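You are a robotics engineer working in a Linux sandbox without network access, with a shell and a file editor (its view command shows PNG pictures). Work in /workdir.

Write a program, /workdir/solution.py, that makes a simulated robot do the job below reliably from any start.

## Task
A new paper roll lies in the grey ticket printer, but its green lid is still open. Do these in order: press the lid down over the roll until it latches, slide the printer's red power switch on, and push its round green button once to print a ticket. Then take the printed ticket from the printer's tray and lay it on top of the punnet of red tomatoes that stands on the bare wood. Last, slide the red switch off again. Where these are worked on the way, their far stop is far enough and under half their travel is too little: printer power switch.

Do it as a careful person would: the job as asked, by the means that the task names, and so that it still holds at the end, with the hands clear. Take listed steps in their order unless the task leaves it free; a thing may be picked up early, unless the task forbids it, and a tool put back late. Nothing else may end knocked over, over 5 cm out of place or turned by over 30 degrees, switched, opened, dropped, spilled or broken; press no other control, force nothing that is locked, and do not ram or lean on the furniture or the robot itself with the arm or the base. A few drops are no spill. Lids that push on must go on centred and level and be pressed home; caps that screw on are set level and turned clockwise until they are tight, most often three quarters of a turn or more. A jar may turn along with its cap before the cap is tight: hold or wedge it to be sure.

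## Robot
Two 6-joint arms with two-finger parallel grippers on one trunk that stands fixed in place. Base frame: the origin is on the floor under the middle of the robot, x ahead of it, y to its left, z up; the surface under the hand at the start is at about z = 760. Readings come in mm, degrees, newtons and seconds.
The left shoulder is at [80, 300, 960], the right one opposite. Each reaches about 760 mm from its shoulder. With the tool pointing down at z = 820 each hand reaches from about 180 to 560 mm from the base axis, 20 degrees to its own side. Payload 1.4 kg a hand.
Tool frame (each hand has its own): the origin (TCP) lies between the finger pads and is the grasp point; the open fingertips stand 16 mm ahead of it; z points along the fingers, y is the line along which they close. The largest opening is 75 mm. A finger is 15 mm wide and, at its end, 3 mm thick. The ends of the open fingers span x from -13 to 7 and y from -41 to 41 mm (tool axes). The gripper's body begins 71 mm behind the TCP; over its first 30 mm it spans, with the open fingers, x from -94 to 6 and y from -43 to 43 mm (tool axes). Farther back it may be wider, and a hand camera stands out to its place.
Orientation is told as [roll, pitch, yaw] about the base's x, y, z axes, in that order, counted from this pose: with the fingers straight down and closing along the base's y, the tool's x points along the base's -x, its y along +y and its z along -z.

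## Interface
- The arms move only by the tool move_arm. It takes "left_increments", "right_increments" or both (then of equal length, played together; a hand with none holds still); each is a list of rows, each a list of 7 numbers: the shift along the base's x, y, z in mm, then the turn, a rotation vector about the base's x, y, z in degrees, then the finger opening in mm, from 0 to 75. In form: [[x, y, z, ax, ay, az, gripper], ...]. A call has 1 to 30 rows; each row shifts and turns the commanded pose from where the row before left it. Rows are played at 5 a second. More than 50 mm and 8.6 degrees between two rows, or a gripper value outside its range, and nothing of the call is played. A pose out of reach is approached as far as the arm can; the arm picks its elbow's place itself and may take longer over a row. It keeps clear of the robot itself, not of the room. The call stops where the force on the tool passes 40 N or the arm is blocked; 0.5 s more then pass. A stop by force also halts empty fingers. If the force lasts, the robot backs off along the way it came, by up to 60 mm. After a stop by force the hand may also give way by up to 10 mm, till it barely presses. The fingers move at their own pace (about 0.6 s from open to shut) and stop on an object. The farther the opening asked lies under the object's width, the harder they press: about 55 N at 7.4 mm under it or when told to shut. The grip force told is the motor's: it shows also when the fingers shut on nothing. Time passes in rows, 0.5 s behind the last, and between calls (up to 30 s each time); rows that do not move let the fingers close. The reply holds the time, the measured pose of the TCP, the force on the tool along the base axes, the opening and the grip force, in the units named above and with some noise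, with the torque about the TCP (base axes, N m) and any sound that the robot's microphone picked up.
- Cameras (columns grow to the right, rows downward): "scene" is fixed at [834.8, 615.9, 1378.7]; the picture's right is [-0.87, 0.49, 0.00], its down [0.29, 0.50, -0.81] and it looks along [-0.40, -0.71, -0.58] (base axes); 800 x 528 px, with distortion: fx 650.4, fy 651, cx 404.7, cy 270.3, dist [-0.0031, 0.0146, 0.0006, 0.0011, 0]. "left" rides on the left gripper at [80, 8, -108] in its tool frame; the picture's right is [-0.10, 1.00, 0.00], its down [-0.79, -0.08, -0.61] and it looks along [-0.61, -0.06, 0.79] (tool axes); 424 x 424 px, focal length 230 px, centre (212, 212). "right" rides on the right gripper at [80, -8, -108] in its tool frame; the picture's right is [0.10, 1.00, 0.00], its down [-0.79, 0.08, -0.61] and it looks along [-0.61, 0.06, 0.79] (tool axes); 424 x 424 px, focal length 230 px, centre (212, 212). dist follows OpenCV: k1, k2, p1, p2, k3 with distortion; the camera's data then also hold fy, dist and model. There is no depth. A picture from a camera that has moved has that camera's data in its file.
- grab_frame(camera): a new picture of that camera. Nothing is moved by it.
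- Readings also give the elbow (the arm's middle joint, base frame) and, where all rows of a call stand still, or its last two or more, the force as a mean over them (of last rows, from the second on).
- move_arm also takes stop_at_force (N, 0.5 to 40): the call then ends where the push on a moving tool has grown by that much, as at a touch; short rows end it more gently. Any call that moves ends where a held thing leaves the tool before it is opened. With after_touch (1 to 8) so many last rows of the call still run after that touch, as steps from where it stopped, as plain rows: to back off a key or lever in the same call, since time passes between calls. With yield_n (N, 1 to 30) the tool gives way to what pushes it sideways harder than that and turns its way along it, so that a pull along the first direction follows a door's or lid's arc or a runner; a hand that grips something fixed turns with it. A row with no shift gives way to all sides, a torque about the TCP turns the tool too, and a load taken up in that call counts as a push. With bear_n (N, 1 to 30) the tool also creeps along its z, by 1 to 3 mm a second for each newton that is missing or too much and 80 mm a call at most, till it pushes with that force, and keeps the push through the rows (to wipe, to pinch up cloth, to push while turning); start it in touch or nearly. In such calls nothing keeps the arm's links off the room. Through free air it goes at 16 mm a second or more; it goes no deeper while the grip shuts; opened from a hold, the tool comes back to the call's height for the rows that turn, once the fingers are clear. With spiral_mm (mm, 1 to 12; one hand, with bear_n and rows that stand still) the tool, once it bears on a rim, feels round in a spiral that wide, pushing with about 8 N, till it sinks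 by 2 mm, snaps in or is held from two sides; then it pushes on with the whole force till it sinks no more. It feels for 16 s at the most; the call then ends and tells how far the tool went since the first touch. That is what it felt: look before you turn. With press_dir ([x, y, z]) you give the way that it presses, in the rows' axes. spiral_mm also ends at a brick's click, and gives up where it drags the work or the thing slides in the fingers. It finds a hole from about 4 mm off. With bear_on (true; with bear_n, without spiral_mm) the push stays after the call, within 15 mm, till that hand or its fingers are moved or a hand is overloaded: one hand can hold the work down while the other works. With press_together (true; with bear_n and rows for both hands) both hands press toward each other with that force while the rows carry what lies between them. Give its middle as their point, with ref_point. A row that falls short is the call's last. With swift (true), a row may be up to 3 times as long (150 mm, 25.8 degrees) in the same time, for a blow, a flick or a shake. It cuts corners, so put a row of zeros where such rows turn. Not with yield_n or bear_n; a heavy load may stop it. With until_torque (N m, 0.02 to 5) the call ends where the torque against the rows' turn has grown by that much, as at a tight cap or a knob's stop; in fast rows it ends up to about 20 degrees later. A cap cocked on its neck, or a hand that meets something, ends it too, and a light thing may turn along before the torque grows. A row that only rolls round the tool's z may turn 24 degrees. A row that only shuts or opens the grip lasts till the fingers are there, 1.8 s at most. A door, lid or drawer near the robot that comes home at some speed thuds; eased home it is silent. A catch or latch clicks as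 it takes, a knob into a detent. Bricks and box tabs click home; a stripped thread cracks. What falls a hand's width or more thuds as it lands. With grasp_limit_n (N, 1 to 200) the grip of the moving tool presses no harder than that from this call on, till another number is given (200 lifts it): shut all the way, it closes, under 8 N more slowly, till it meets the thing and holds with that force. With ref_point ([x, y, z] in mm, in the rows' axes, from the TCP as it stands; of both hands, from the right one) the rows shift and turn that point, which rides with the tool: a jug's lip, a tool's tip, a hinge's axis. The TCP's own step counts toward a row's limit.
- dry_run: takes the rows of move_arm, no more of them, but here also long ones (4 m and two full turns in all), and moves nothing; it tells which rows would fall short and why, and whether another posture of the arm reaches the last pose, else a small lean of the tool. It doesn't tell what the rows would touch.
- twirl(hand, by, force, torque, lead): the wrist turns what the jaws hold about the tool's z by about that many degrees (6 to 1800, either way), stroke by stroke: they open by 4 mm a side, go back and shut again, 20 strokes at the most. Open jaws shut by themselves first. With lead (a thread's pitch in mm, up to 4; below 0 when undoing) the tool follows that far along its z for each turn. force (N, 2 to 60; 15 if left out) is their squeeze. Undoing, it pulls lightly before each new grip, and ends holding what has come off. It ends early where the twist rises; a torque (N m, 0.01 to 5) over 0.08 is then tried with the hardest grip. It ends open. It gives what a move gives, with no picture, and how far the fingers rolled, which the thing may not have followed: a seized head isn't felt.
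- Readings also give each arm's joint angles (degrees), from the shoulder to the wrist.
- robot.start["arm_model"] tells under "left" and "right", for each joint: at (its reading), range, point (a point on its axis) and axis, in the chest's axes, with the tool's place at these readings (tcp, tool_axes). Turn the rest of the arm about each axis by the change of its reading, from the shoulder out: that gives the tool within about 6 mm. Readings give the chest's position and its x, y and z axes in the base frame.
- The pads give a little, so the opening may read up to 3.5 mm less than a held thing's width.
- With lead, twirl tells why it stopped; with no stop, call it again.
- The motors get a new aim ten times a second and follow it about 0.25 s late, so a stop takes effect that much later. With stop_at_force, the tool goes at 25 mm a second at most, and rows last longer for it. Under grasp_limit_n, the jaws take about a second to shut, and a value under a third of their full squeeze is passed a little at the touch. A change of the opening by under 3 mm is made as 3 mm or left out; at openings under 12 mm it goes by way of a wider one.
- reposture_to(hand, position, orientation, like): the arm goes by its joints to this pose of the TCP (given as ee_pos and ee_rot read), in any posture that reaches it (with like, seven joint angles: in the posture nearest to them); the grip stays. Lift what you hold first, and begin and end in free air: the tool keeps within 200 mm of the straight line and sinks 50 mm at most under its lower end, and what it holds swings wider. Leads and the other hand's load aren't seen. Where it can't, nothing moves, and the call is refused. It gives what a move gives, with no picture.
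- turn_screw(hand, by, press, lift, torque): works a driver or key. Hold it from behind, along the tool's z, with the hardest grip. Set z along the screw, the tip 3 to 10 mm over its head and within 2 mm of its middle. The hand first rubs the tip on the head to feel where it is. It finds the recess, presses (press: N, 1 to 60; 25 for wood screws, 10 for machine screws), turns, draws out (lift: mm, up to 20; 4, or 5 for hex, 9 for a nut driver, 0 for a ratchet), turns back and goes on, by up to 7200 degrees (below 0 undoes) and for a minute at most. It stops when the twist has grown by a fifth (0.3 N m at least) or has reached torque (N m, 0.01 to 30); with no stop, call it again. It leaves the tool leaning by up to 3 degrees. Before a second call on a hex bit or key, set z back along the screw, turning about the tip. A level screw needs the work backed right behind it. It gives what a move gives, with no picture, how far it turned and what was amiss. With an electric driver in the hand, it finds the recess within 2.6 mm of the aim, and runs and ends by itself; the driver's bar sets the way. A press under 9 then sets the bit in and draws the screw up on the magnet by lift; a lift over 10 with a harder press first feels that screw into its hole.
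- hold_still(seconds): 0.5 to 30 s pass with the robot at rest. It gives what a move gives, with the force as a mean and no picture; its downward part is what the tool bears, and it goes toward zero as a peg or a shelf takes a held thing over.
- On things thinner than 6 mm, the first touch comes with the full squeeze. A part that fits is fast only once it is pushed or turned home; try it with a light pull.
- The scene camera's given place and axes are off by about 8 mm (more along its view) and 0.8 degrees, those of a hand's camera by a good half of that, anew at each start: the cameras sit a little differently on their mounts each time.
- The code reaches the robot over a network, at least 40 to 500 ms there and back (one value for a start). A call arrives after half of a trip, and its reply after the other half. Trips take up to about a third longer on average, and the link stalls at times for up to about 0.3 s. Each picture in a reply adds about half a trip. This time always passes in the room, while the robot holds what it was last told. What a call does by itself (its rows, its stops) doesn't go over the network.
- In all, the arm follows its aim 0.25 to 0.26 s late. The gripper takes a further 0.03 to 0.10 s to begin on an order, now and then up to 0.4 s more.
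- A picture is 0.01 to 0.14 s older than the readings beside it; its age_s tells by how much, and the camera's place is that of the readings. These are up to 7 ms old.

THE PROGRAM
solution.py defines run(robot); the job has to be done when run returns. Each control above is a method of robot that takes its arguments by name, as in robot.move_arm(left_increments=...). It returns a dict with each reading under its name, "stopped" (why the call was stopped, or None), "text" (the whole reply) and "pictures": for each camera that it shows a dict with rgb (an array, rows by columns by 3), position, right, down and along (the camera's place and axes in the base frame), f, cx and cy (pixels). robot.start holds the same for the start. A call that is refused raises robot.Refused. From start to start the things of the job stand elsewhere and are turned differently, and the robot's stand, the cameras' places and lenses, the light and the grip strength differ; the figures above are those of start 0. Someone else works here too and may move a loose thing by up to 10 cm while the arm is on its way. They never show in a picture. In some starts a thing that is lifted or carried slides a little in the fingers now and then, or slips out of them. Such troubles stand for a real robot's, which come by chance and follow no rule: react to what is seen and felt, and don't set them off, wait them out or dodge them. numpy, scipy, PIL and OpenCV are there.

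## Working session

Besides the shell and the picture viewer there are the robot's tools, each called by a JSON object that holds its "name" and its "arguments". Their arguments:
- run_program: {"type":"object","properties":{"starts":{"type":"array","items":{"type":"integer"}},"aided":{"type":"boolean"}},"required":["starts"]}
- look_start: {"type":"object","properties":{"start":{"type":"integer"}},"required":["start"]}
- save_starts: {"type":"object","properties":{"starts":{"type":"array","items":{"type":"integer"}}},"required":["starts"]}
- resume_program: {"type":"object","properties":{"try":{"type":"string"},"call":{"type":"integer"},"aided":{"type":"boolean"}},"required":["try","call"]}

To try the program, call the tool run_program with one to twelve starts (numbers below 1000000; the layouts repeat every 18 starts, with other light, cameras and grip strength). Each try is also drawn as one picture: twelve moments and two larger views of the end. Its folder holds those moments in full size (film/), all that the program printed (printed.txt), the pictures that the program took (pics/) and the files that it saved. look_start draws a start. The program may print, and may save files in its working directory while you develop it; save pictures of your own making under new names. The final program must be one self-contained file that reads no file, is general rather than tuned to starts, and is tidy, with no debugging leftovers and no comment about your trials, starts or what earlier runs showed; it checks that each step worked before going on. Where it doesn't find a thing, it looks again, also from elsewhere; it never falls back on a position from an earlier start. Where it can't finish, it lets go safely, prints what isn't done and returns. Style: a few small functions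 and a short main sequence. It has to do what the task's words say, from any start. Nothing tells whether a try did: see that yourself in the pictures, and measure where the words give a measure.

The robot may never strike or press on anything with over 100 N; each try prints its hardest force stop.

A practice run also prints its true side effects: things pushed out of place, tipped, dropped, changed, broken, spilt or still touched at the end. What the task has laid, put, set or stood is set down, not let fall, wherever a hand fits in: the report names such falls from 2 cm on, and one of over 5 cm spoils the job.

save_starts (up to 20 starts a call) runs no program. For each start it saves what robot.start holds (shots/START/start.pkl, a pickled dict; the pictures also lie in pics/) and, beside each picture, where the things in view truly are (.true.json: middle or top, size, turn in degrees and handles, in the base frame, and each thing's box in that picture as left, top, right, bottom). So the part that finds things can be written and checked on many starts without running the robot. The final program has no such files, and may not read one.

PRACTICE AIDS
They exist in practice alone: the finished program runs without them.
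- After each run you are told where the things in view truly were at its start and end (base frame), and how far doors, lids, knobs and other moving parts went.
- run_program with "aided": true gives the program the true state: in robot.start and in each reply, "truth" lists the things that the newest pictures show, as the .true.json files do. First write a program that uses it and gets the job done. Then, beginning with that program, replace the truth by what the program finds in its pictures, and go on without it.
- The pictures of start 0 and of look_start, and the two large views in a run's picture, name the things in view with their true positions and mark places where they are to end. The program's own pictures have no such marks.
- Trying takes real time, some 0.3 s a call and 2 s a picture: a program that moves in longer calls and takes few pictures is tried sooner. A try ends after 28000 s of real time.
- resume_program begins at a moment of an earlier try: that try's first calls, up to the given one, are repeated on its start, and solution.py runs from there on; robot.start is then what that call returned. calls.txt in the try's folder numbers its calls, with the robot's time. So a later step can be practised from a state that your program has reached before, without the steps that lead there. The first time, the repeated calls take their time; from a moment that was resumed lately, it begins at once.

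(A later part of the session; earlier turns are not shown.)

{"name": "run_program", "arguments": {"starts": [736596,303121,876836,424731,939838,816287,874608,770965,627056]}}

```text
start 736596: the program ran to its end; ended at 110 s after 96 calls; force stops 0; side effects: none; picture: runs/023_start736596/film.png
truly, at the start (base frame, mm): printer lid middle [686.0, 20.0, 899.0], turned to 59.6 degrees (shut 0.0, open 105.0); printer power switch middle [573.0, 63.0, 859.0], slid to 0.0 (shut 0.0, open 24.0); print button middle [575.0, -12.0, 856.0], slid to -0.0 (shut 0.0, open 3.0); tomato punnet middle [475.0, -251.0, 793.0], turned -148.0 degrees; scrap tub middle [450.0, -535.0, 825.0], turned -88.0 degrees; tools drawer middle [517.0, -405.0, 651.0], slid to 0.0 (shut 0.0, open 340.0); supplies drawer middle [517.0, 85.0, 651.0], slid to 0.0 (shut 0.0, open 340.0); ticket printer middle [596.0, 20.0, 806.0], turned -90.0 degrees; ticket roll middle [656.0, 20.0, 814.0], turned 0.0 degrees; label strip middle [750.0, -510.0, 760.0], turned -89.0 degrees; vegetable label middle [750.0, -522.0, 761.0], turned -89.0 degrees
truly, at the end (base frame, mm): printer lid middle [662.0, 20.0, 857.0], turned to 0.2 degrees (shut 0.0, open 105.0); printer power switch middle [573.0, 63.0, 859.0], slid to -0.0 (shut 0.0, open 24.0); print button middle [575.0, -12.0, 856.0], slid to -0.0 (shut 0.0, open 3.0); tomato punnet middle [475.0, -251.0, 793.0], turned -148.0 degrees; scrap tub middle [450.0, -535.0, 825.0], turned -88.0 degrees; printer lid release lever middle [631.0, -53.0, 834.0], slid to -0.0 (shut 0.0, open 6.0); ticket printer middle [597.0, 20.0, 806.0], turned -90.0 degrees; ticket roll middle [656.0, 20.0, 814.0], turned 0.0 degrees
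truly, parts that move: printer lid turns from 0 (shut) to 105 (open) degrees: 59.6 at the start, -0 to 59.6 on the way, 0.2 at the end; printer power switch slides from 0 (shut) to 24 (open) mm: 0 at the start, 0 to 24 on the way, -0 at the end; print button slides from 0 (shut) to 3 (open) mm: -0 at the start, -0 to 3 on the way, -0 at the end; tools drawer slides from 0 (shut) to 340 (open) mm: 0 at the start, 0 to 0 on the way, 0 at the end; supplies drawer slides from 0 (shut) to 340 (open) mm: 0 at the start, 0 to 0 on the way, 0 at the end; printer lid release lever slides from 0 (shut) to 6 (open) mm: -0 at the start, -0 to -0 on the way, -0 at the end; packing scale tare button slides from 0 (shut) to 2 (open) mm: -0 at the start, -0 to -0 on the way, -0 at the end
All done.

start 303121: the program ran to its end; ended at 114 s after 96 calls; force stops 0; side effects: none; picture: runs/023_start303121/film.png
truly, at the start (base frame, mm): printer lid middle [636.0, 20.0, 899.0], turned to 59.6 degrees (shut 0.0, open 105.0); printer power switch middle [523.0, 63.0, 859.0], slid to 0.0 (shut 0.0, open 24.0); print button middle [525.0, -12.0, 856.0], slid to -0.0 (shut 0.0, open 3.0); tomato punnet middle [507.0, -173.0, 793.0], turned 68.0 degrees; scrap tub middle [400.0, -535.0, 825.0], turned -88.0 degrees; printer lid release lever middle [581.0, -53.0, 834.0], slid to -0.0 (shut 0.0, open 6.0); supplies drawer middle [467.0, 85.0, 651.0], slid to 0.0 (shut 0.0, open 340.0); ticket printer middle [546.0, 20.0, 806.0], turned -90.0 degrees; ticket roll middle [606.0, 20.0, 814.0], turned 0.0 degrees; label strip middle [700.0, -510.0, 760.0], turned -89.0 degrees; vegetable label middle [700.0, -522.0, 761.0], turned -89.0 degrees; backing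 paper middle [702.0, -607.0, 760.0], turned to -0.0 degrees (shut 0.0, open 150.0)
truly, at the end (base frame, mm): printer lid middle [612.0, 20.0, 857.0], turned to 0.2 degrees (shut 0.0, open 105.0); printer power switch middle [523.0, 63.0, 859.0], slid to 0.0 (shut 0.0, open 24.0); print button middle [525.0, -12.0, 856.0], slid to -0.0 (shut 0.0, open 3.0); tomato punnet middle [507.0, -173.0, 793.0], turned 68.0 degrees; scrap tub middle [400.0, -535.0, 825.0], turned -88.0 degrees; printer lid release lever middle [581.0, -53.0, 834.0], slid to -0.0 (shut 0.0, open 6.0); ticket printer middle [546.0, 20.0, 806.0], turned -90.0 degrees; ticket roll middle [606.0, 20.0, 814.0], turned 0.0 degrees; label strip middle [700.0, -510.0, 760.0], turned -89.0 degrees; vegetable label middle [700.0, -522.0, 761.0], turned -89.0 degrees
truly, parts that move: printer lid turns from 0 (shut) to 105 (open) degrees: 59.6 at the start, -0 to 59.6 on the way, 0.2 at the end; printer power switch slides from 0 (shut) to 24 (open) mm: 0 at the start, 0 to 24 on the way, 0 at the end; print button slides from 0 (shut) to 3 (open) mm: -0 at the start, -0 to 3 on the way, -0 at the end; printer lid release lever slides from 0 (shut) to 6 (open) mm: -0 at the start, -0 to -0 on the way, -0 at the end; supplies drawer slides from 0 (shut) to 340 (open) mm: 0 at the start, 0 to 0 on the way, 0 at the end; backing paper turns from 0 (shut) to 150 (open) degrees: -0 at the start, -0 to -0 on the way, -0 at the end; packing scale tare button slides from 0 (shut) to 2 (open) mm: -0 at the start, -0 to -0 on the way, -0 at the end
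All done.

start 876836: the program ran to its end; ended at 154 s after 109 calls; force stops 0; side effects: none; picture: runs/023_start876836/film.png
truly, at the start (base frame, mm): printer lid middle [586.0, -30.0, 899.0], turned to 59.6 degrees (shut 0.0, open 105.0); printer power switch middle [473.0, 13.0, 859.0], slid to 0.0 (shut 0.0, open 24.0); print button middle [475.0, -62.0, 856.0], slid to -0.0 (shut 0.0, open 3.0); tomato punnet middle [574.0, -230.0, 793.0], turned -136.0 degrees; printer lid release lever middle [531.0, -103.0, 834.0], slid to -0.0 (shut 0.0, open 6.0); scrap tub middle [350.0, -585.0, 825.0], turned -88.0 degrees; ticket printer middle [496.0, -30.0, 806.0], turned -90.0 degrees; ticket roll middle [556.0, -30.0, 814.0], turned 0.0 degrees; label strip middle [650.0, -560.0, 760.0], turned -89.0 degrees; vegetable label middle [650.0, -572.0, 761.0], turned -89.0 degrees; packing scale tare button middle [836.0, -290.0, 824.0], slid to -0.0 (shut 0.0, open 2.0)
truly, at the end (base frame, mm): printer lid middle [562.0, -30.0, 857.0], turned to 0.2 degrees (shut 0.0, open 105.0); printer power switch middle [473.0, 13.0, 859.0], slid to -0.0 (shut 0.0, open 24.0); print button middle [475.0, -62.0, 856.0], slid to -0.0 (shut 0.0, open 3.0); tomato punnet middle [574.0, -230.0, 793.0], turned -136.0 degrees; printer lid release lever middle [531.0, -102.0, 834.0], slid to -0.0 (shut 0.0, open 6.0); scrap tub middle [350.0, -585.0, 825.0], turned -88.0 degrees; ticket printer middle [497.0, -30.0, 806.0], turned -90.0 degrees; ticket roll middle [556.0, -30.0, 814.0], turned 0.0 degrees; label strip middle [650.0, -560.0, 760.0], turned -89.0 degrees; vegetable label middle [650.0, -572.0, 761.0], turned -89.0 degrees
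truly, parts that move: printer lid turns from 0 (shut) to 105 (open) degrees: 59.6 at the start, -0 to 59.6 on the way, 0.2 at the end; printer power switch slides from 0 (shut) to 24 (open) mm: 0 at the start, 0 to 24 on the way, -0 at the end; print button slides from 0 (shut) to 3 (open) mm: -0 at the start, -0 to 3 on the way, -0 at the end; printer lid release lever slides from 0 (shut) to 6 (open) mm: -0 at the start, -0 to -0 on the way, -0 at the end; packing scale tare button slides from 0 (shut) to 2 (open) mm: -0 at the start, -0 to -0 on the way, -0 at the end; supplies drawer slides from 0 (shut) to 340 (open) mm: 0 at the start, 0 to 0 on the way, 0 at the end
All done.

start 424731: the program ran to its end; ended at 113 s after 112 calls; force stops 0; side effects: none; picture: runs/023_start424731/film.png
truly, at the start (base frame, mm): printer lid middle [686.0, 70.0, 899.0], turned to 59.6 degrees (shut 0.0, open 105.0); printer power switch middle [573.0, 113.0, 859.0], slid to 0.0 (shut 0.0, open 24.0); print button middle [575.0, 38.0, 856.0], slid to -0.0 (shut 0.0, open 3.0); tomato punnet middle [638.0, -96.0, 793.0], turned 163.0 degrees; scrap tub middle [450.0, -485.0, 825.0], turned -88.0 degrees; tools drawer middle [517.0, -355.0, 651.0], slid to 0.0 (shut 0.0, open 340.0); supplies drawer middle [517.0, 135.0, 651.0], slid to 0.0 (shut 0.0, open 340.0); ticket printer middle [596.0, 70.0, 806.0], turned -90.0 degrees; ticket roll middle [656.0, 70.0, 814.0], turned 0.0 degrees; printer lid release lever middle [631.0, -3.0, 834.0], slid to -0.0 (shut 0.0, open 6.0)
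truly, at the end (base frame, mm): printer lid middle [662.0, 70.0, 857.0], turned to 0.2 degrees (shut 0.0, open 105.0); printer power switch middle [573.0, 113.0, 859.0], slid to -0.0 (shut 0.0, open 24.0); print button middle [575.0, 38.0, 856.0], slid to -0.0 (shut 0.0, open 3.0); tomato punnet middle [638.0, -96.0, 793.0], turned 163.0 degrees; scrap tub middle [450.0, -485.0, 825.0], turned -88.0 degrees; ticket printer middle [597.0, 70.0, 806.0], turned -90.0 degrees; ticket roll middle [656.0, 70.0, 814.0], turned 0.0 degrees; printer lid release lever middle [631.0, -2.0, 834.0], slid to -0.0 (shut 0.0, open 6.0)
truly, parts that move: printer lid turns from 0 (shut) to 105 (open) degrees: 59.6 at the start, -0 to 59.6 on the way, 0.2 at the end; printer power switch slides from 0 (shut) to 24 (open) mm: 0 at the start, 0 to 24 on the way, -0 at the end; print button slides from 0 (shut) to 3 (open) mm: -0 at the start, -0 to 3 on the way, -0 at the end; tools drawer slides from 0 (shut) to 340 (open) mm: 0 at the start, 0 to 0 on the way, 0 at the end; supplies drawer slides from 0 (shut) to 340 (open) mm: 0 at the start, 0 to 0 on the way, 0 at the end; printer lid release lever slides from 0 (shut) to 6 (open) mm: -0 at the start, -0 to -0 on the way, -0 at the end; packing scale tare button slides from 0 (shut) to 2 (open) mm: -0 at the start, -0 to -0 on the way, -0 at the end
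All done.

start 939838: the program ran to its end; ended at 117 s after 99 calls; force stops 0; side effects: none; picture: runs/023_start939838/film.png
truly, at the start (base frame, mm): printer lid middle [686.0, 20.0, 899.0], turned to 59.6 degrees (shut 0.0, open 105.0); printer power switch middle [573.0, 63.0, 859.0], slid to 0.0 (shut 0.0, open 24.0); print button middle [575.0, -12.0, 856.0], slid to -0.0 (shut 0.0, open 3.0); tomato punnet middle [461.0, -198.0, 793.0], turned 175.0 degrees; scrap tub middle [450.0, -535.0, 825.0], turned -88.0 degrees; tools drawer middle [517.0, -405.0, 651.0], slid to 0.0 (shut 0.0, open 340.0); supplies drawer middle [517.0, 85.0, 651.0], slid to 0.0 (shut 0.0, open 340.0); printer lid release lever middle [631.0, -53.0, 834.0], slid to -0.0 (shut 0.0, open 6.0); ticket printer middle [596.0, 20.0, 806.0], turned -90.0 degrees; ticket roll middle [656.0, 20.0, 814.0], turned 0.0 degrees; label strip middle [750.0, -510.0, 760.0], turned -89.0 degrees; vegetable label middle [750.0, -522.0, 761.0], turned -89.0 degrees
truly, at the end (base frame, mm): printer lid middle [662.0, 20.0, 857.0], turned to 0.2 degrees (shut 0.0, open 105.0); printer power switch middle [573.0, 63.0, 859.0], slid to -0.0 (shut 0.0, open 24.0); print button middle [575.0, -12.0, 856.0], slid to -0.0 (shut 0.0, open 3.0); tomato punnet middle [461.0, -198.0, 793.0], turned 175.0 degrees; scrap tub middle [450.0, -535.0, 825.0], turned -88.0 degrees; printer lid release lever middle [631.0, -53.0, 834.0], slid to -0.0 (shut 0.0, open 6.0); ticket printer middle [596.0, 20.0, 806.0], turned -90.0 degrees; ticket roll middle [656.0, 20.0, 814.0], turned 0.0 degrees
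truly, parts that move: printer lid turns from 0 (shut) to 105 (open) degrees: 59.6 at the start, -0 to 59.6 on the way, 0.2 at the end; printer power switch slides from 0 (shut) to 24 (open) mm: 0 at the start, 0 to 24 on the way, -0 at the end; print button slides from 0 (shut) to 3 (open) mm: -0 at the start, -0 to 3 on the way, -0 at the end; tools drawer slides from 0 (shut) to 340 (open) mm: 0 at the start, 0 to 0 on the way, 0 at the end; supplies drawer slides from 0 (shut) to 340 (open) mm: 0 at the start, 0 to 0 on the way, 0 at the end; printer lid release lever slides from 0 (shut) to 6 (open) mm: -0 at the start, -0 to -0 on the way, -0 at the end; packing scale tare button slides from 0 (shut) to 2 (open) mm: -0 at the start, -0 to -0 on the way, -0 at the end
All done.

start 816287: the program ran to its end; ended at 121 s after 100 calls; force stops 0; side effects: none; picture: runs/023_start816287/film.png
truly, at the start (base frame, mm): printer lid middle [636.0, 70.0, 899.0], turned to 59.6 degrees (shut 0.0, open 105.0); printer power switch middle [523.0, 113.0, 859.0], slid to 0.0 (shut 0.0, open 24.0); print button middle [525.0, 38.0, 856.0], slid to -0.0 (shut 0.0, open 3.0); tomato punnet middle [531.0, -247.0, 793.0], turned 166.0 degrees; scrap tub middle [400.0, -485.0, 825.0], turned -88.0 degrees; ticket printer middle [546.0, 70.0, 806.0], turned -90.0 degrees; supplies drawer middle [467.0, 135.0, 651.0], slid to 0.0 (shut 0.0, open 340.0); ticket roll middle [606.0, 70.0, 814.0], turned 0.0 degrees; printer lid release lever middle [581.0, -3.0, 834.0], slid to -0.0 (shut 0.0, open 6.0); label strip middle [700.0, -460.0, 760.0], turned -89.0 degrees; vegetable label middle [700.0, -472.0, 761.0], turned -89.0 degrees; backing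 paper middle [702.0, -557.0, 760.0], turned to -0.0 degrees (shut 0.0, open 150.0); vegetable label middle [702.0, -569.0, 761.0], turned -89.0 degrees
truly, at the end (base frame, mm): printer lid middle [612.0, 70.0, 857.0], turned to 0.2 degrees (shut 0.0, open 105.0); printer power switch middle [523.0, 113.0, 859.0], slid to 0.0 (shut 0.0, open 24.0); print button middle [525.0, 38.0, 856.0], slid to -0.0 (shut 0.0, open 3.0); tomato punnet middle [531.0, -247.0, 793.0], turned 166.0 degrees; scrap tub middle [400.0, -485.0, 825.0], turned -88.0 degrees; ticket printer middle [546.0, 70.0, 806.0], turned -90.0 degrees; ticket roll middle [606.0, 70.0, 814.0], turned 0.0 degrees; printer lid release lever middle [581.0, -3.0, 834.0], slid to -0.0 (shut 0.0, open 6.0); label strip middle [700.0, -460.0, 760.0], turned -89.0 degrees; vegetable label middle [700.0, -472.0, 761.0], turned -89.0 degrees
truly, parts that move: printer lid turns from 0 (shut) to 105 (open) degrees: 59.6 at the start, -0 to 59.6 on the way, 0.2 at the end; printer power switch slides from 0 (shut) to 24 (open) mm: 0 at the start, 0 to 24 on the way, 0 at the end; print button slides from 0 (shut) to 3 (open) mm: -0 at the start, -0 to 3 on the way, -0 at the end; supplies drawer slides from 0 (shut) to 340 (open) mm: 0 at the start, 0 to 0 on the way, 0 at the end; printer lid release lever slides from 0 (shut) to 6 (open) mm: -0 at the start, -0 to -0 on the way, -0 at the end; backing paper turns from 0 (shut) to 150 (open) degrees: -0 at the start, -0 to -0 on the way, -0 at the end; packing scale tare button slides from 0 (shut) to 2 (open) mm: -0 at the start, -0 to -0 on the way, -0 at the end
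All done.

start 874608: the program ran to its end; ended at 114 s after 92 calls; force stops 0; side effects: none; picture: runs/023_start874608/film.png
truly, at the start (base frame, mm): printer lid middle [586.0, -30.0, 899.0], turned to 59.6 degrees (shut 0.0, open 105.0); printer power switch middle [473.0, 13.0, 859.0], slid to 0.0 (shut 0.0, open 24.0); print button middle [475.0, -62.0, 856.0], slid to -0.0 (shut 0.0, open 3.0); tomato punnet middle [347.0, -346.0, 793.0], turned -151.0 degrees; printer lid release lever middle [531.0, -103.0, 834.0], slid to -0.0 (shut 0.0, open 6.0); scrap tub middle [350.0, -585.0, 825.0], turned -88.0 degrees; ticket printer middle [496.0, -30.0, 806.0], turned -90.0 degrees; ticket roll middle [556.0, -30.0, 814.0], turned 0.0 degrees; label strip middle [650.0, -560.0, 760.0], turned -89.0 degrees; vegetable label middle [650.0, -572.0, 761.0], turned -89.0 degrees; tomato middle [806.0, 257.0, 794.0]; tomato middle [807.0, 173.0, 794.0]
truly, at the end (base frame, mm): printer lid middle [562.0, -30.0, 857.0], turned to 0.2 degrees (shut 0.0, open 105.0); printer power switch middle [473.0, 13.0, 859.0], slid to -0.0 (shut 0.0, open 24.0); print button middle [475.0, -62.0, 856.0], slid to -0.0 (shut 0.0, open 3.0); tomato punnet middle [347.0, -346.0, 793.0], turned -151.0 degrees; printer lid release lever middle [531.0, -103.0, 834.0], slid to -0.0 (shut 0.0, open 6.0); scrap tub middle [350.0, -585.0, 825.0], turned -88.0 degrees; ticket printer middle [497.0, -30.0, 806.0], turned -90.0 degrees; ticket roll middle [556.0, -30.0, 814.0], turned 0.0 degrees; label strip middle [650.0, -560.0, 760.0], turned -89.0 degrees; vegetable label middle [650.0, -572.0, 761.0], turned -89.0 degrees
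truly, parts that move: printer lid turns from 0 (shut) to 105 (open) degrees: 59.6 at the start, 0 to 59.6 on the way, 0.2 at the end; printer power switch slides from 0 (shut) to 24 (open) mm: 0 at the start, 0 to 24 on the way, -0 at the end; print button slides from 0 (shut) to 3 (open) mm: -0 at the start, -0 to 3 on the way, -0 at the end; printer lid release lever slides from 0 (shut) to 6 (open) mm: -0 at the start, -0 to -0 on the way, -0 at the end; packing scale tare button slides from 0 (shut) to 2 (open) mm: -0 at the start, -0 to -0 on the way, -0 at the end; supplies drawer slides from 0 (shut) to 340 (open) mm: 0 at the start, 0 to 0 on the way, 0 at the end; tools drawer slides from 0 (shut) to 340 (open) mm: 0 at the start, 0 to 0 on the way, 0 at the end
All done.

start 770965: the program ran to its end; ended at 107 s after 99 calls; force stops 0; side effects: none; picture: runs/023_start770965/film.png
truly, at the start (base frame, mm): printer lid middle [686.0, 70.0, 899.0], turned to 59.6 degrees (shut 0.0, open 105.0); printer power switch middle [573.0, 113.0, 859.0], slid to 0.0 (shut 0.0, open 24.0); print button middle [575.0, 38.0, 856.0], slid to -0.0 (shut 0.0, open 3.0); tomato punnet middle [526.0, -292.0, 793.0], turned -22.0 degrees; scrap tub middle [450.0, -485.0, 825.0], turned -88.0 degrees; tools drawer middle [517.0, -355.0, 651.0], slid to 0.0 (shut 0.0, open 340.0); supplies drawer middle [517.0, 135.0, 651.0], slid to 0.0 (shut 0.0, open 340.0); ticket printer middle [596.0, 70.0, 806.0], turned -90.0 degrees; ticket roll middle [656.0, 70.0, 814.0], turned 0.0 degrees; printer lid release lever middle [631.0, -3.0, 834.0], slid to -0.0 (shut 0.0, open 6.0); label strip middle [750.0, -460.0, 760.0], turned -89.0 degrees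; vegetable label middle [750.0, -472.0, 761.0], turned -89.0 degrees
truly, at the end (base frame, mm): printer lid middle [662.0, 70.0, 857.0], turned to 0.2 degrees (shut 0.0, open 105.0); printer power switch middle [573.0, 113.0, 859.0], slid to -0.0 (shut 0.0, open 24.0); print button middle [575.0, 38.0, 856.0], slid to -0.0 (shut 0.0, open 3.0); tomato punnet middle [526.0, -292.0, 793.0], turned -22.0 degrees; scrap tub middle [450.0, -485.0, 825.0], turned -88.0 degrees; ticket printer middle [597.0, 70.0, 806.0], turned -90.0 degrees; ticket roll middle [656.0, 70.0, 814.0], turned 0.0 degrees; printer lid release lever middle [631.0, -3.0, 834.0], slid to -0.0 (shut 0.0, open 6.0)
truly, parts that move: printer lid turns from 0 (shut) to 105 (open) degrees: 59.6 at the start, -0 to 59.6 on the way, 0.2 at the end; printer power switch slides from 0 (shut) to 24 (open) mm: 0 at the start, 0 to 24 on the way, -0 at the end; print button slides from 0 (shut) to 3 (open) mm: -0 at the start, -0 to 3 on the way, -0 at the end; tools drawer slides from 0 (shut) to 340 (open) mm: 0 at the start, 0 to 0 on the way, 0 at the end; supplies drawer slides from 0 (shut) to 340 (open) mm: 0 at the start, 0 to 0 on the way, 0 at the end; printer lid release lever slides from 0 (shut) to 6 (open) mm: -0 at the start, -0 to -0 on the way, -0 at the end; packing scale tare button slides from 0 (shut) to 2 (open) mm: -0 at the start, -0 to -0 on the way, -0 at the end; backing paper turns from 0 (shut) to 150 (open) degrees: -0 at the start, -0 to -0 on the way, -0 at the end
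All done.

start 627056: the program ran to its end; ended at 131 s after 99 calls; force stops 0; side effects: none; picture: runs/023_start627056/film.png
truly, at the start (base frame, mm): printer lid middle [636.0, 70.0, 899.0], turned to 59.6 degrees (shut 0.0, open 105.0); printer power switch middle [523.0, 113.0, 859.0], slid to 0.0 (shut 0.0, open 24.0); print button middle [525.0, 38.0, 856.0], slid to -0.0 (shut 0.0, open 3.0); tomato punnet middle [541.0, -186.0, 793.0], turned -82.0 degrees; scrap tub middle [400.0, -485.0, 825.0], turned -88.0 degrees; tools drawer middle [467.0, -355.0, 651.0], slid to 0.0 (shut 0.0, open 340.0); ticket printer middle [546.0, 70.0, 806.0], turned -90.0 degrees; supplies drawer middle [467.0, 135.0, 651.0], slid to 0.0 (shut 0.0, open 340.0); ticket roll middle [606.0, 70.0, 814.0], turned 0.0 degrees; printer lid release lever middle [581.0, -3.0, 834.0], slid to -0.0 (shut 0.0, open 6.0); vegetable label middle [702.0, -569.0, 761.0], turned -89.0 degrees
truly, at the end (base frame, mm): printer lid middle [612.0, 70.0, 857.0], turned to 0.2 degrees (shut 0.0, open 105.0); printer power switch middle [523.0, 113.0, 859.0], slid to -0.0 (shut 0.0, open 24.0); print button middle [525.0, 38.0, 856.0], slid to -0.0 (shut 0.0, open 3.0); tomato punnet middle [541.0, -186.0, 793.0], turned -82.0 degrees; scrap tub middle [400.0, -485.0, 825.0], turned -88.0 degrees; ticket printer middle [546.0, 70.0, 806.0], turned -90.0 degrees; ticket roll middle [606.0, 70.0, 814.0], turned 0.0 degrees; printer lid release lever middle [581.0, -3.0, 834.0], slid to -0.0 (shut 0.0, open 6.0); label strip middle [700.0, -460.0, 760.0], turned -89.0 degrees; vegetable label middle [700.0, -472.0, 761.0], turned -89.0 degrees
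truly, parts that move: printer lid turns from 0 (shut) to 105 (open) degrees: 59.6 at the start, -0 to 59.6 on the way, 0.2 at the end; printer power switch slides from 0 (shut) to 24 (open) mm: 0 at the start, 0 to 24 on the way, -0 at the end; print button slides from 0 (shut) to 3 (open) mm: -0 at the start, -0 to 3 on the way, -0 at the end; tools drawer slides from 0 (shut) to 340 (open) mm: 0 at the start, 0 to 0 on the way, 0 at the end; supplies drawer slides from 0 (shut) to 340 (open) mm: 0 at the start, 0 to 0 on the way, 0 at the end; printer lid release lever slides from 0 (shut) to 6 (open) mm: -0 at the start, -0 to -0 on the way, -0 at the end; packing scale tare button slides from 0 (shut) to 2 (open) mm: -0 at the start, -0 to -0 on the way, -0 at the end
All done.
```

{"name": "run_program", "arguments": {"starts": [36009,551080,917165,295590,767371,62978,186837,135358,440387]}}

```text
start 36009: the program ran to its end; ended at 128 s after 117 calls; force stops 0; side effects: none; picture: runs/024_start36009/film.png
truly, at the start (base frame, mm): printer lid middle [636.0, -30.0, 899.0], turned to 59.6 degrees (shut 0.0, open 105.0); printer power switch middle [523.0, 13.0, 859.0], slid to 0.0 (shut 0.0, open 24.0); print button middle [525.0, -62.0, 856.0], slid to -0.0 (shut 0.0, open 3.0); tomato punnet middle [387.0, -327.0, 793.0], turned 43.0 degrees; printer lid release lever middle [581.0, -103.0, 834.0], slid to -0.0 (shut 0.0, open 6.0); scrap tub middle [400.0, -585.0, 825.0], turned -88.0 degrees; ticket printer middle [546.0, -30.0, 806.0], turned -90.0 degrees; ticket roll middle [606.0, -30.0, 814.0], turned 0.0 degrees; supplies drawer middle [467.0, 35.0, 651.0], slid to 0.0 (shut 0.0, open 340.0); tomato middle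 [771.0, 257.0, 794.0]; tomato middle [772.0, 173.0, 794.0]; label strip middle [700.0, -560.0, 760.0], turned -89.0 degrees; vegetable label middle [700.0, -572.0, 761.0], turned -89.0 degrees; tomato middle [772.0, 94.0, 794.0]
truly, at the end (base frame, mm): printer lid middle [612.0, -30.0, 857.0], turned to 0.2 degrees (shut 0.0, open 105.0); printer power switch middle [523.0, 13.0, 859.0], slid to -0.0 (shut 0.0, open 24.0); print button middle [525.0, -62.0, 856.0], slid to -0.0 (shut 0.0, open 3.0); tomato punnet middle [387.0, -327.0, 793.0], turned 43.0 degrees; printer lid release lever middle [581.0, -103.0, 834.0], slid to -0.0 (shut 0.0, open 6.0); scrap tub middle [400.0, -585.0, 825.0], turned -88.0 degrees; ticket printer middle [547.0, -30.0, 806.0], turned -90.0 degrees; ticket roll middle [606.0, -30.0, 814.0], turned 0.0 degrees; tomato middle [771.0, 257.0, 794.0]; supplies drawer middle [467.0, 35.0, 651.0], slid to 0.0 (shut 0.0, open 340.0); tomato middle [772.0, 173.0, 794.0]
truly, parts that move: printer lid turns from 0 (shut) to 105 (open) degrees: 59.6 at the start, -0 to 59.6 on the way, 0.2 at the end; printer power switch slides from 0 (shut) to 24 (open) mm: 0 at the start, 0 to 24 on the way, -0 at the end; print button slides from 0 (shut) to 3 (open) mm: -0 at the start, -0 to 3 on the way, -0 at the end; printer lid release lever slides from 0 (shut) to 6 (open) mm: -0 at the start, -0 to -0 on the way, -0 at the end; supplies drawer slides from 0 (shut) to 340 (open) mm: 0 at the start, 0 to 0 on the way, 0 at the end; packing scale tare button slides from 0 (shut) to 2 (open) mm: -0 at the start, -0 to -0 on the way, -0 at the end; tools drawer slides from 0 (shut) to 340 (open) mm: 0 at the start, 0 to 0 on the way, 0 at the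 end
All done.

start 551080: the program ran to its end; ended at 148 s after 116 calls; force stops 0; side effects: none; picture: runs/024_start551080/film.png
truly, at the start (base frame, mm): printer lid middle [636.0, 20.0, 899.0], turned to 59.6 degrees (shut 0.0, open 105.0); printer power switch middle [523.0, 63.0, 859.0], slid to 0.0 (shut 0.0, open 24.0); print button middle [525.0, -12.0, 856.0], slid to -0.0 (shut 0.0, open 3.0); tomato punnet middle [594.0, -319.0, 793.0], turned -71.0 degrees; scrap tub middle [400.0, -535.0, 825.0], turned -88.0 degrees; tools drawer middle [467.0, -405.0, 651.0], slid to 0.0 (shut 0.0, open 340.0); printer lid release lever middle [581.0, -53.0, 834.0], slid to -0.0 (shut 0.0, open 6.0); supplies drawer middle [467.0, 85.0, 651.0], slid to 0.0 (shut 0.0, open 340.0); ticket printer middle [546.0, 20.0, 806.0], turned -90.0 degrees; ticket roll middle [606.0, 20.0, 814.0], turned 0.0 degrees; label strip middle [700.0, -510.0, 760.0], turned -89.0 degrees; vegetable label middle [700.0, -522.0, 761.0], turned -89.0 degrees; backing paper middle [702.0, -607.0, 760.0], turned to -0.0 degrees (shut 0.0, open 150.0)
truly, at the end (base frame, mm): printer lid middle [612.0, 20.0, 857.0], turned to 0.2 degrees (shut 0.0, open 105.0); printer power switch middle [523.0, 63.0, 859.0], slid to -0.0 (shut 0.0, open 24.0); print button middle [525.0, -12.0, 856.0], slid to -0.0 (shut 0.0, open 3.0); tomato punnet middle [594.0, -319.0, 793.0], turned -71.0 degrees; scrap tub middle [400.0, -535.0, 825.0], turned -88.0 degrees; printer lid release lever middle [581.0, -53.0, 834.0], slid to -0.0 (shut 0.0, open 6.0); ticket printer middle [547.0, 20.0, 806.0], turned -90.0 degrees; ticket roll middle [606.0, 20.0, 814.0],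 turned 0.0 degrees; label strip middle [700.0, -510.0, 760.0], turned -89.0 degrees; vegetable label middle [700.0, -522.0, 761.0], turned -89.0 degrees
truly, parts that move: printer lid turns from 0 (shut) to 105 (open) degrees: 59.6 at the start, -0 to 59.6 on the way, 0.2 at the end; printer power switch slides from 0 (shut) to 24 (open) mm: 0 at the start, 0 to 24 on the way, -0 at the end; print button slides from 0 (shut) to 3 (open) mm: -0 at the start, -0 to 3 on the way, -0 at the end; tools drawer slides from 0 (shut) to 340 (open) mm: 0 at the start, 0 to 0 on the way, 0 at the end; printer lid release lever slides from 0 (shut) to 6 (open) mm: -0 at the start, -0 to -0 on the way, -0 at the end; supplies drawer slides from 0 (shut) to 340 (open) mm: 0 at the start, 0 to 0 on the way, 0 at the end; backing paper turns from 0 (shut) to 150 (open) degrees: -0 at the start, -0 to -0 on the way, -0 at the end; packing scale tare button slides from 0 (shut) to 2 (open) mm: -0 at the start, -0 to -0 on the way, -0 at the end
All done.

start 917165: the program ran to its end; ended at 119 s after 111 calls; force stops 0; side effects: none; picture: runs/024_start917165/film.png
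truly, at the start (base frame, mm): printer lid middle [636.0, -30.0, 899.0], turned to 59.6 degrees (shut 0.0, open 105.0); printer power switch middle [523.0, 13.0, 859.0], slid to 0.0 (shut 0.0, open 24.0); print button middle [525.0, -62.0, 856.0], slid to -0.0 (shut 0.0, open 3.0); tomato punnet middle [376.0, -356.0, 793.0], turned -90.0 degrees; printer lid release lever middle [581.0, -103.0, 834.0], slid to -0.0 (shut 0.0, open 6.0); scrap tub middle [400.0, -585.0, 825.0], turned -88.0 degrees; ticket printer middle [546.0, -30.0, 806.0], turned -90.0 degrees; ticket roll middle [606.0, -30.0, 814.0], turned 0.0 degrees; supplies drawer middle [467.0, 35.0, 651.0], slid to 0.0 (shut 0.0, open 340.0); tomato middle [756.0, 257.0, 794.0]; tomato middle [757.0, 173.0, 794.0]; label strip middle [700.0, -560.0, 760.0], turned -89.0 degrees; vegetable label middle [700.0, -572.0, 761.0], turned -89.0 degrees; tomato middle [757.0, 94.0, 794.0]; tomato middle [831.0, 254.0, 794.0]
truly, at the end (base frame, mm): printer lid middle [612.0, -30.0, 857.0], turned to 0.2 degrees (shut 0.0, open 105.0); printer power switch middle [523.0, 13.0, 859.0], slid to -0.0 (shut 0.0, open 24.0); print button middle [525.0, -62.0, 856.0], slid to -0.0 (shut 0.0, open 3.0); tomato punnet middle [376.0, -356.0, 793.0], turned -90.0 degrees; printer lid release lever middle [581.0, -102.0, 834.0], slid to -0.0 (shut 0.0, open 6.0); scrap tub middle [400.0, -585.0, 825.0], turned -88.0 degrees; ticket printer middle [547.0, -30.0, 806.0], turned -90.0 degrees; ticket roll middle [606.0, -30.0, 814.0], turned 0.0 degrees; tomato middle [756.0, 257.0, 794.0]; supplies drawer middle [467.0, 35.0, 651.0], slid to 0.0 (shut 0.0, open 340.0); tomato middle [757.0, 173.0, 794.0]
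truly, parts that move: printer lid turns from 0 (shut) to 105 (open) degrees: 59.6 at the start, -0 to 59.6 on the way, 0.2 at the end; printer power switch slides from 0 (shut) to 24 (open) mm: 0 at the start, 0 to 24 on the way, -0 at the end; print button slides from 0 (shut) to 3 (open) mm: -0 at the start, -0 to 3 on the way, -0 at the end; printer lid release lever slides from 0 (shut) to 6 (open) mm: -0 at the start, -0 to -0 on the way, -0 at the end; supplies drawer slides from 0 (shut) to 340 (open) mm: 0 at the start, 0 to 0 on the way, 0 at the end; packing scale tare button slides from 0 (shut) to 2 (open) mm: -0 at the start, -0 to -0 on the way, -0 at the end; tools drawer slides from 0 (shut) to 340 (open) mm: 0 at the start, 0 to 0 on the way, 0 at the end
All done.

start 295590: the program ran to its end; ended at 147 s after 99 calls; force stops 0; side effects: none; picture: runs/024_start295590/film.png
truly, at the start (base frame, mm): printer lid middle [686.0, 20.0, 899.0], turned to 59.6 degrees (shut 0.0, open 105.0); printer power switch middle [573.0, 63.0, 859.0], slid to 0.0 (shut 0.0, open 24.0); print button middle [575.0, -12.0, 856.0], slid to -0.0 (shut 0.0, open 3.0); tomato punnet middle [574.0, -270.0, 793.0], turned 136.0 degrees; scrap tub middle [450.0, -535.0, 825.0], turned -88.0 degrees; tools drawer middle [517.0, -405.0, 651.0], slid to 0.0 (shut 0.0, open 340.0); supplies drawer middle [517.0, 85.0, 651.0], slid to 0.0 (shut 0.0, open 340.0); printer lid release lever middle [631.0, -53.0, 834.0], slid to -0.0 (shut 0.0, open 6.0); ticket printer middle [596.0, 20.0, 806.0], turned -90.0 degrees; ticket roll middle [656.0, 20.0, 814.0], turned 0.0 degrees; label strip middle [750.0, -510.0, 760.0], turned -89.0 degrees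; vegetable label middle [750.0, -522.0, 761.0], turned -89.0 degrees
truly, at the end (base frame, mm): printer lid middle [662.0, 20.0, 857.0], turned to 0.2 degrees (shut 0.0, open 105.0); printer power switch middle [573.0, 63.0, 859.0], slid to -0.0 (shut 0.0, open 24.0); print button middle [575.0, -12.0, 856.0], slid to -0.0 (shut 0.0, open 3.0); tomato punnet middle [574.0, -270.0, 793.0], turned 136.0 degrees; scrap tub middle [450.0, -535.0, 825.0], turned -88.0 degrees; printer lid release lever middle [631.0, -53.0, 834.0], slid to -0.0 (shut 0.0, open 6.0); ticket printer middle [596.0, 20.0, 806.0], turned -90.0 degrees; ticket roll middle [656.0, 20.0, 814.0], turned 0.0 degrees
truly, parts that move: printer lid turns from 0 (shut) to 105 (open) degrees: 59.6 at the start, -0 to 59.6 on the way, 0.2 at the end; printer power switch slides from 0 (shut) to 24 (open) mm: 0 at the start, 0 to 24 on the way, -0 at the end; print button slides from 0 (shut) to 3 (open) mm: -0 at the start, -0 to 3 on the way, -0 at the end; tools drawer slides from 0 (shut) to 340 (open) mm: 0 at the start, 0 to 0 on the way, 0 at the end; supplies drawer slides from 0 (shut) to 340 (open) mm: 0 at the start, 0 to 0 on the way, 0 at the end; printer lid release lever slides from 0 (shut) to 6 (open) mm: -0 at the start, -0 to -0 on the way, -0 at the end; packing scale tare button slides from 0 (shut) to 2 (open) mm: -0 at the start, -0 to -0 on the way, -0 at the end; backing paper turns from 0 (shut) to 150 (open) degrees: -0 at the start, -0 to -0 on the way, -0 at the end
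All done.

start 767371: the program ran to its end; ended at 135 s after 102 calls; force stops 0; side effects: none; picture: runs/024_start767371/film.png
truly, at the start (base frame, mm): printer lid middle [636.0, -30.0, 899.0], turned to 59.6 degrees (shut 0.0, open 105.0); printer power switch middle [523.0, 13.0, 859.0], slid to 0.0 (shut 0.0, open 24.0); print button middle [525.0, -62.0, 856.0], slid to -0.0 (shut 0.0, open 3.0); tomato punnet middle [490.0, -225.0, 793.0], turned -174.0 degrees; scrap tub middle [400.0, -585.0, 825.0], turned -88.0 degrees; ticket printer middle [546.0, -30.0, 806.0], turned -90.0 degrees; ticket roll middle [606.0, -30.0, 814.0], turned 0.0 degrees; supplies drawer middle [467.0, 35.0, 651.0], slid to 0.0 (shut 0.0, open 340.0); tomato middle [757.0, 257.0, 794.0]; tomato middle [758.0, 173.0, 794.0]; label strip middle [700.0, -560.0, 760.0], turned -89.0 degrees; vegetable label middle [700.0, -572.0, 761.0], turned -89.0 degrees
truly, at the end (base frame, mm): printer lid middle [612.0, -30.0, 857.0], turned to 0.2 degrees (shut 0.0, open 105.0); printer power switch middle [523.0, 13.0, 859.0], slid to -0.0 (shut 0.0, open 24.0); print button middle [525.0, -62.0, 856.0], slid to -0.0 (shut 0.0, open 3.0); tomato punnet middle [490.0, -225.0, 793.0], turned -174.0 degrees; printer lid release lever middle [581.0, -102.0, 834.0], slid to -0.0 (shut 0.0, open 6.0); scrap tub middle [400.0, -585.0, 825.0], turned -88.0 degrees; ticket printer middle [547.0, -30.0, 806.0], turned -90.0 degrees; ticket roll middle [606.0, -30.0, 814.0], turned 0.0 degrees; tomato middle [757.0, 257.0, 794.0]; tomato middle [758.0, 173.0, 794.0]; supplies drawer middle [467.0, 35.0, 651.0], slid to 0.0 (shut 0.0, open 340.0)
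truly, parts that move: printer lid turns from 0 (shut) to 105 (open) degrees: 59.6 at the start, -0 to 59.6 on the way, 0.2 at the end; printer power switch slides from 0 (shut) to 24 (open) mm: 0 at the start, 0 to 24 on the way, -0 at the end; print button slides from 0 (shut) to 3 (open) mm: -0 at the start, -0 to 3 on the way, -0 at the end; supplies drawer slides from 0 (shut) to 340 (open) mm: 0 at the start, 0 to 0 on the way, 0 at the end; printer lid release lever slides from 0 (shut) to 6 (open) mm: -0 at the start, -0 to -0 on the way, -0 at the end; packing scale tare button slides from 0 (shut) to 2 (open) mm: -0 at the start, -0 to -0 on the way, -0 at the end
All done.

start 62978: the program ran to its end; ended at 101 s after 92 calls; force stops 0; side effects: none; picture: runs/024_start62978/film.png
truly, at the start (base frame, mm): printer lid middle [586.0, -30.0, 899.0], turned to 59.6 degrees (shut 0.0, open 105.0); printer power switch middle [473.0, 13.0, 859.0], slid to 0.0 (shut 0.0, open 24.0); print button middle [475.0, -62.0, 856.0], slid to -0.0 (shut 0.0, open 3.0); tomato punnet middle [384.0, -335.0, 793.0], turned -10.0 degrees; printer lid release lever middle [531.0, -103.0, 834.0], slid to -0.0 (shut 0.0, open 6.0); scrap tub middle [350.0, -585.0, 825.0], turned -88.0 degrees; ticket printer middle [496.0, -30.0, 806.0], turned -90.0 degrees; ticket roll middle [556.0, -30.0, 814.0], turned 0.0 degrees; label strip middle [650.0, -560.0, 760.0], turned -89.0 degrees; vegetable label middle [650.0, -572.0, 761.0], turned -89.0 degrees; packing scale tare button middle [836.0, -290.0, 824.0], slid to -0.0 (shut 0.0, open 2.0)
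truly, at the end (base frame, mm): printer lid middle [562.0, -30.0, 857.0], turned to 0.2 degrees (shut 0.0, open 105.0); printer power switch middle [473.0, 13.0, 859.0], slid to -0.0 (shut 0.0, open 24.0); print button middle [475.0, -62.0, 856.0], slid to -0.0 (shut 0.0, open 3.0); tomato punnet middle [384.0, -335.0, 793.0], turned -10.0 degrees; printer lid release lever middle [531.0, -103.0, 834.0], slid to -0.0 (shut 0.0, open 6.0); scrap tub middle [350.0, -585.0, 825.0], turned -88.0 degrees; ticket printer middle [497.0, -30.0, 806.0], turned -90.0 degrees; ticket roll middle [556.0, -30.0, 814.0], turned 0.0 degrees; label strip middle [650.0, -560.0, 760.0], turned -89.0 degrees; vegetable label middle [650.0, -572.0, 761.0], turned -89.0 degrees
truly, parts that move: printer lid turns from 0 (shut) to 105 (open) degrees: 59.6 at the start, -0 to 59.6 on the way, 0.2 at the end; printer power switch slides from 0 (shut) to 24 (open) mm: 0 at the start, 0 to 24 on the way, -0 at the end; print button slides from 0 (shut) to 3 (open) mm: -0 at the start, -0 to 3 on the way, -0 at the end; printer lid release lever slides from 0 (shut) to 6 (open) mm: -0 at the start, -0 to -0 on the way, -0 at the end; packing scale tare button slides from 0 (shut) to 2 (open) mm: -0 at the start, -0 to -0 on the way, -0 at the end; supplies drawer slides from 0 (shut) to 340 (open) mm: 0 at the start, 0 to 0 on the way, 0 at the end; backing paper turns from 0 (shut) to 150 (open) degrees: -0 at the start, -0 to -0 on the way, -0 at the end
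All done.

start 186837: the program ran to its end; ended at 109 s after 96 calls; force stops 0; side effects: none; picture: runs/024_start186837/film.png
truly, at the start (base frame, mm): printer lid middle [636.0, 20.0, 899.0], turned to 59.6 degrees (shut 0.0, open 105.0); printer power switch middle [523.0, 63.0, 859.0], slid to 0.0 (shut 0.0, open 24.0); print button middle [525.0, -12.0, 856.0], slid to -0.0 (shut 0.0, open 3.0); tomato punnet middle [510.0, -164.0, 793.0], turned 168.0 degrees; scrap tub middle [400.0, -535.0, 825.0], turned -88.0 degrees; printer lid release lever middle [581.0, -53.0, 834.0], slid to -0.0 (shut 0.0, open 6.0); supplies drawer middle [467.0, 85.0, 651.0], slid to 0.0 (shut 0.0, open 340.0); ticket printer middle [546.0, 20.0, 806.0], turned -90.0 degrees; ticket roll middle [606.0, 20.0, 814.0], turned 0.0 degrees; tomato middle [775.0, 307.0, 794.0]; tomato middle [776.0, 223.0, 794.0]; tomato middle [776.0, 144.0, 794.0]; backing paper middle [702.0, -607.0, 760.0], turned to -0.0 degrees (shut 0.0, open 150.0)
truly, at the end (base frame, mm): printer lid middle [612.0, 20.0, 857.0], turned to 0.2 degrees (shut 0.0, open 105.0); printer power switch middle [523.0, 63.0, 859.0], slid to -0.0 (shut 0.0, open 24.0); print button middle [525.0, -12.0, 856.0], slid to -0.0 (shut 0.0, open 3.0); tomato punnet middle [510.0, -164.0, 793.0], turned 168.0 degrees; scrap tub middle [400.0, -535.0, 825.0], turned -88.0 degrees; printer lid release lever middle [581.0, -53.0, 834.0], slid to -0.0 (shut 0.0, open 6.0); ticket printer middle [546.0, 20.0, 806.0], turned -90.0 degrees; ticket roll middle [606.0, 20.0, 814.0], turned 0.0 degrees; tomato middle [775.0, 307.0, 794.0]; tomato middle [776.0, 223.0, 794.0]; label strip middle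 [700.0, -510.0, 760.0], turned -89.0 degrees; vegetable label middle [700.0, -522.0, 761.0], turned -89.0 degrees
truly, parts that move: printer lid turns from 0 (shut) to 105 (open) degrees: 59.6 at the start, -0 to 59.6 on the way, 0.2 at the end; printer power switch slides from 0 (shut) to 24 (open) mm: 0 at the start, 0 to 24 on the way, -0 at the end; print button slides from 0 (shut) to 3 (open) mm: -0 at the start, -0 to 3 on the way, -0 at the end; printer lid release lever slides from 0 (shut) to 6 (open) mm: -0 at the start, -0 to -0 on the way, -0 at the end; supplies drawer slides from 0 (shut) to 340 (open) mm: 0 at the start, 0 to 0 on the way, 0 at the end; backing paper turns from 0 (shut) to 150 (open) degrees: -0 at the start, -0 to -0 on the way, -0 at the end; packing scale tare button slides from 0 (shut) to 2 (open) mm: -0 at the start, -0 to -0 on the way, -0 at the end
All done.

start 135358: the program ran to its end; ended at 108 s after 96 calls; force stops 0; side effects: none; picture: runs/024_start135358/film.png
truly, at the start (base frame, mm): printer lid middle [586.0, 20.0, 899.0], turned to 59.6 degrees (shut 0.0, open 105.0); printer power switch middle [473.0, 63.0, 859.0], slid to 0.0 (shut 0.0, open 24.0); print button middle [475.0, -12.0, 856.0], slid to -0.0 (shut 0.0, open 3.0); tomato punnet middle [452.0, -245.0, 793.0], turned 130.0 degrees; scrap tub middle [350.0, -535.0, 825.0], turned -88.0 degrees; printer lid release lever middle [531.0, -53.0, 834.0], slid to -0.0 (shut 0.0, open 6.0); ticket printer middle [496.0, 20.0, 806.0], turned -90.0 degrees; ticket roll middle [556.0, 20.0, 814.0], turned 0.0 degrees; tomato middle [765.0, 307.0, 794.0]; tomato middle [766.0, 223.0, 794.0]; tomato middle [766.0, 144.0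, 794.0]; backing paper middle [652.0, -607.0, 760.0], turned to -0.0 degrees (shut 0.0, open 150.0); vegetable label middle [652.0, -619.0, 761.0], turned -89.0 degrees
truly, at the end (base frame, mm): printer lid middle [562.0, 20.0, 857.0], turned to 0.2 degrees (shut 0.0, open 105.0); printer power switch middle [473.0, 63.0, 859.0], slid to 0.0 (shut 0.0, open 24.0); print button middle [475.0, -12.0, 856.0], slid to -0.0 (shut 0.0, open 3.0); tomato punnet middle [452.0, -245.0, 793.0], turned 130.0 degrees; scrap tub middle [350.0, -535.0, 825.0], turned -88.0 degrees; printer lid release lever middle [531.0, -53.0, 834.0], slid to -0.0 (shut 0.0, open 6.0); ticket printer middle [497.0, 20.0, 806.0], turned -90.0 degrees; ticket roll middle [556.0, 20.0, 814.0], turned 0.0 degrees; label strip middle [650.0, -510.0, 760.0], turned -89.0 degrees; vegetable label middle [650.0, -522.0, 761.0], turned -89.0 degrees; tomato middle [765.0, 307.0, 794.0]; tomato middle [766.0, 223.0, 794.0]
truly, parts that move: printer lid turns from 0 (shut) to 105 (open) degrees: 59.6 at the start, -0 to 59.6 on the way, 0.2 at the end; printer power switch slides from 0 (shut) to 24 (open) mm: 0 at the start, 0 to 24 on the way, 0 at the end; print button slides from 0 (shut) to 3 (open) mm: -0 at the start, -0 to 3 on the way, -0 at the end; printer lid release lever slides from 0 (shut) to 6 (open) mm: -0 at the start, -0 to -0 on the way, -0 at the end; backing paper turns from 0 (shut) to 150 (open) degrees: -0 at the start, -0 to -0 on the way, -0 at the end; supplies drawer slides from 0 (shut) to 340 (open) mm: 0 at the start, 0 to 0 on the way, 0 at the end; packing scale tare button slides from 0 (shut) to 2 (open) mm: -0 at the start, -0 to -0 on the way, -0 at the end
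All done.

start 440387: the program ran to its end; ended at 121 s after 100 calls; force stops 0; side effects: none; picture: runs/024_start440387/film.png
truly, at the start (base frame, mm): printer lid middle [686.0, 20.0, 899.0], turned to 59.6 degrees (shut 0.0, open 105.0); printer power switch middle [573.0, 63.0, 859.0], slid to 0.0 (shut 0.0, open 24.0); print button middle [575.0, -12.0, 856.0], slid to -0.0 (shut 0.0, open 3.0); tomato punnet middle [464.0, -260.0, 793.0], turned 141.0 degrees; scrap tub middle [450.0, -535.0, 825.0], turned -88.0 degrees; tools drawer middle [517.0, -405.0, 651.0], slid to 0.0 (shut 0.0, open 340.0); supplies drawer middle [517.0, 85.0, 651.0], slid to 0.0 (shut 0.0, open 340.0); ticket printer middle [596.0, 20.0, 806.0], turned -90.0 degrees; ticket roll middle [656.0, 20.0, 814.0], turned 0.0 degrees; label strip middle [750.0, -510.0, 760.0], turned -89.0 degrees; vegetable label middle [750.0, -522.0, 761.0], turned -89.0 degrees
truly, at the end (base frame, mm): printer lid middle [662.0, 20.0, 857.0], turned to 0.2 degrees (shut 0.0, open 105.0); printer power switch middle [573.0, 63.0, 859.0], slid to -0.0 (shut 0.0, open 24.0); print button middle [575.0, -12.0, 856.0], slid to -0.0 (shut 0.0, open 3.0); tomato punnet middle [464.0, -260.0, 793.0], turned 141.0 degrees; scrap tub middle [450.0, -535.0, 825.0], turned -88.0 degrees; printer lid release lever middle [631.0, -53.0, 834.0], slid to -0.0 (shut 0.0, open 6.0); ticket printer middle [596.0, 20.0, 806.0], turned -90.0 degrees; ticket roll middle [656.0, 20.0, 814.0], turned 0.0 degrees
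truly, parts that move: printer lid turns from 0 (shut) to 105 (open) degrees: 59.6 at the start, -0 to 59.6 on the way, 0.2 at the end; printer power switch slides from 0 (shut) to 24 (open) mm: 0 at the start, 0 to 24 on the way, -0 at the end; print button slides from 0 (shut) to 3 (open) mm: -0 at the start, -0 to 3 on the way, -0 at the end; tools drawer slides from 0 (shut) to 340 (open) mm: 0 at the start, 0 to 0 on the way, 0 at the end; supplies drawer slides from 0 (shut) to 340 (open) mm: 0 at the start, 0 to 0 on the way, 0 at the end; printer lid release lever slides from 0 (shut) to 6 (open) mm: -0 at the start, -0 to -0 on the way, -0 at the end; packing scale tare button slides from 0 (shut) to 2 (open) mm: -0 at the start, -0 to -0 on the way, -0 at the end
All done.
```

```bash
cd /workdir; cat > w/fin.py <<'P'
# last scene picture of each run, cut around the punnet and printer
import sys,glob,cv2,json,numpy as np
ims=[]
for d in sys.argv[1:]:
    im=cv2.imread(sorted(glob.glob(d+'/film/*.png'))[-1]);h,w=im.shape[:2]
    im=cv2.resize(im,(420,int(420*h/w)),interpolation=cv2.INTER_AREA)[:, 10:-10]
    cv2.putText(im,d[9:],(6,16),0,.5,(0,255,255),1);ims.append(im)
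while len(ims)%4: ims.append(0*ims[0])
cv2.imwrite('w/z.png',np.vstack([np.hstack(ims[i:i+4]) for i in range(0,len(ims),4)]))
P
python w/fin.py runs/023_* runs/024_*; cmp solution.py w/final_v1.py && echo same
```

```text
same
```

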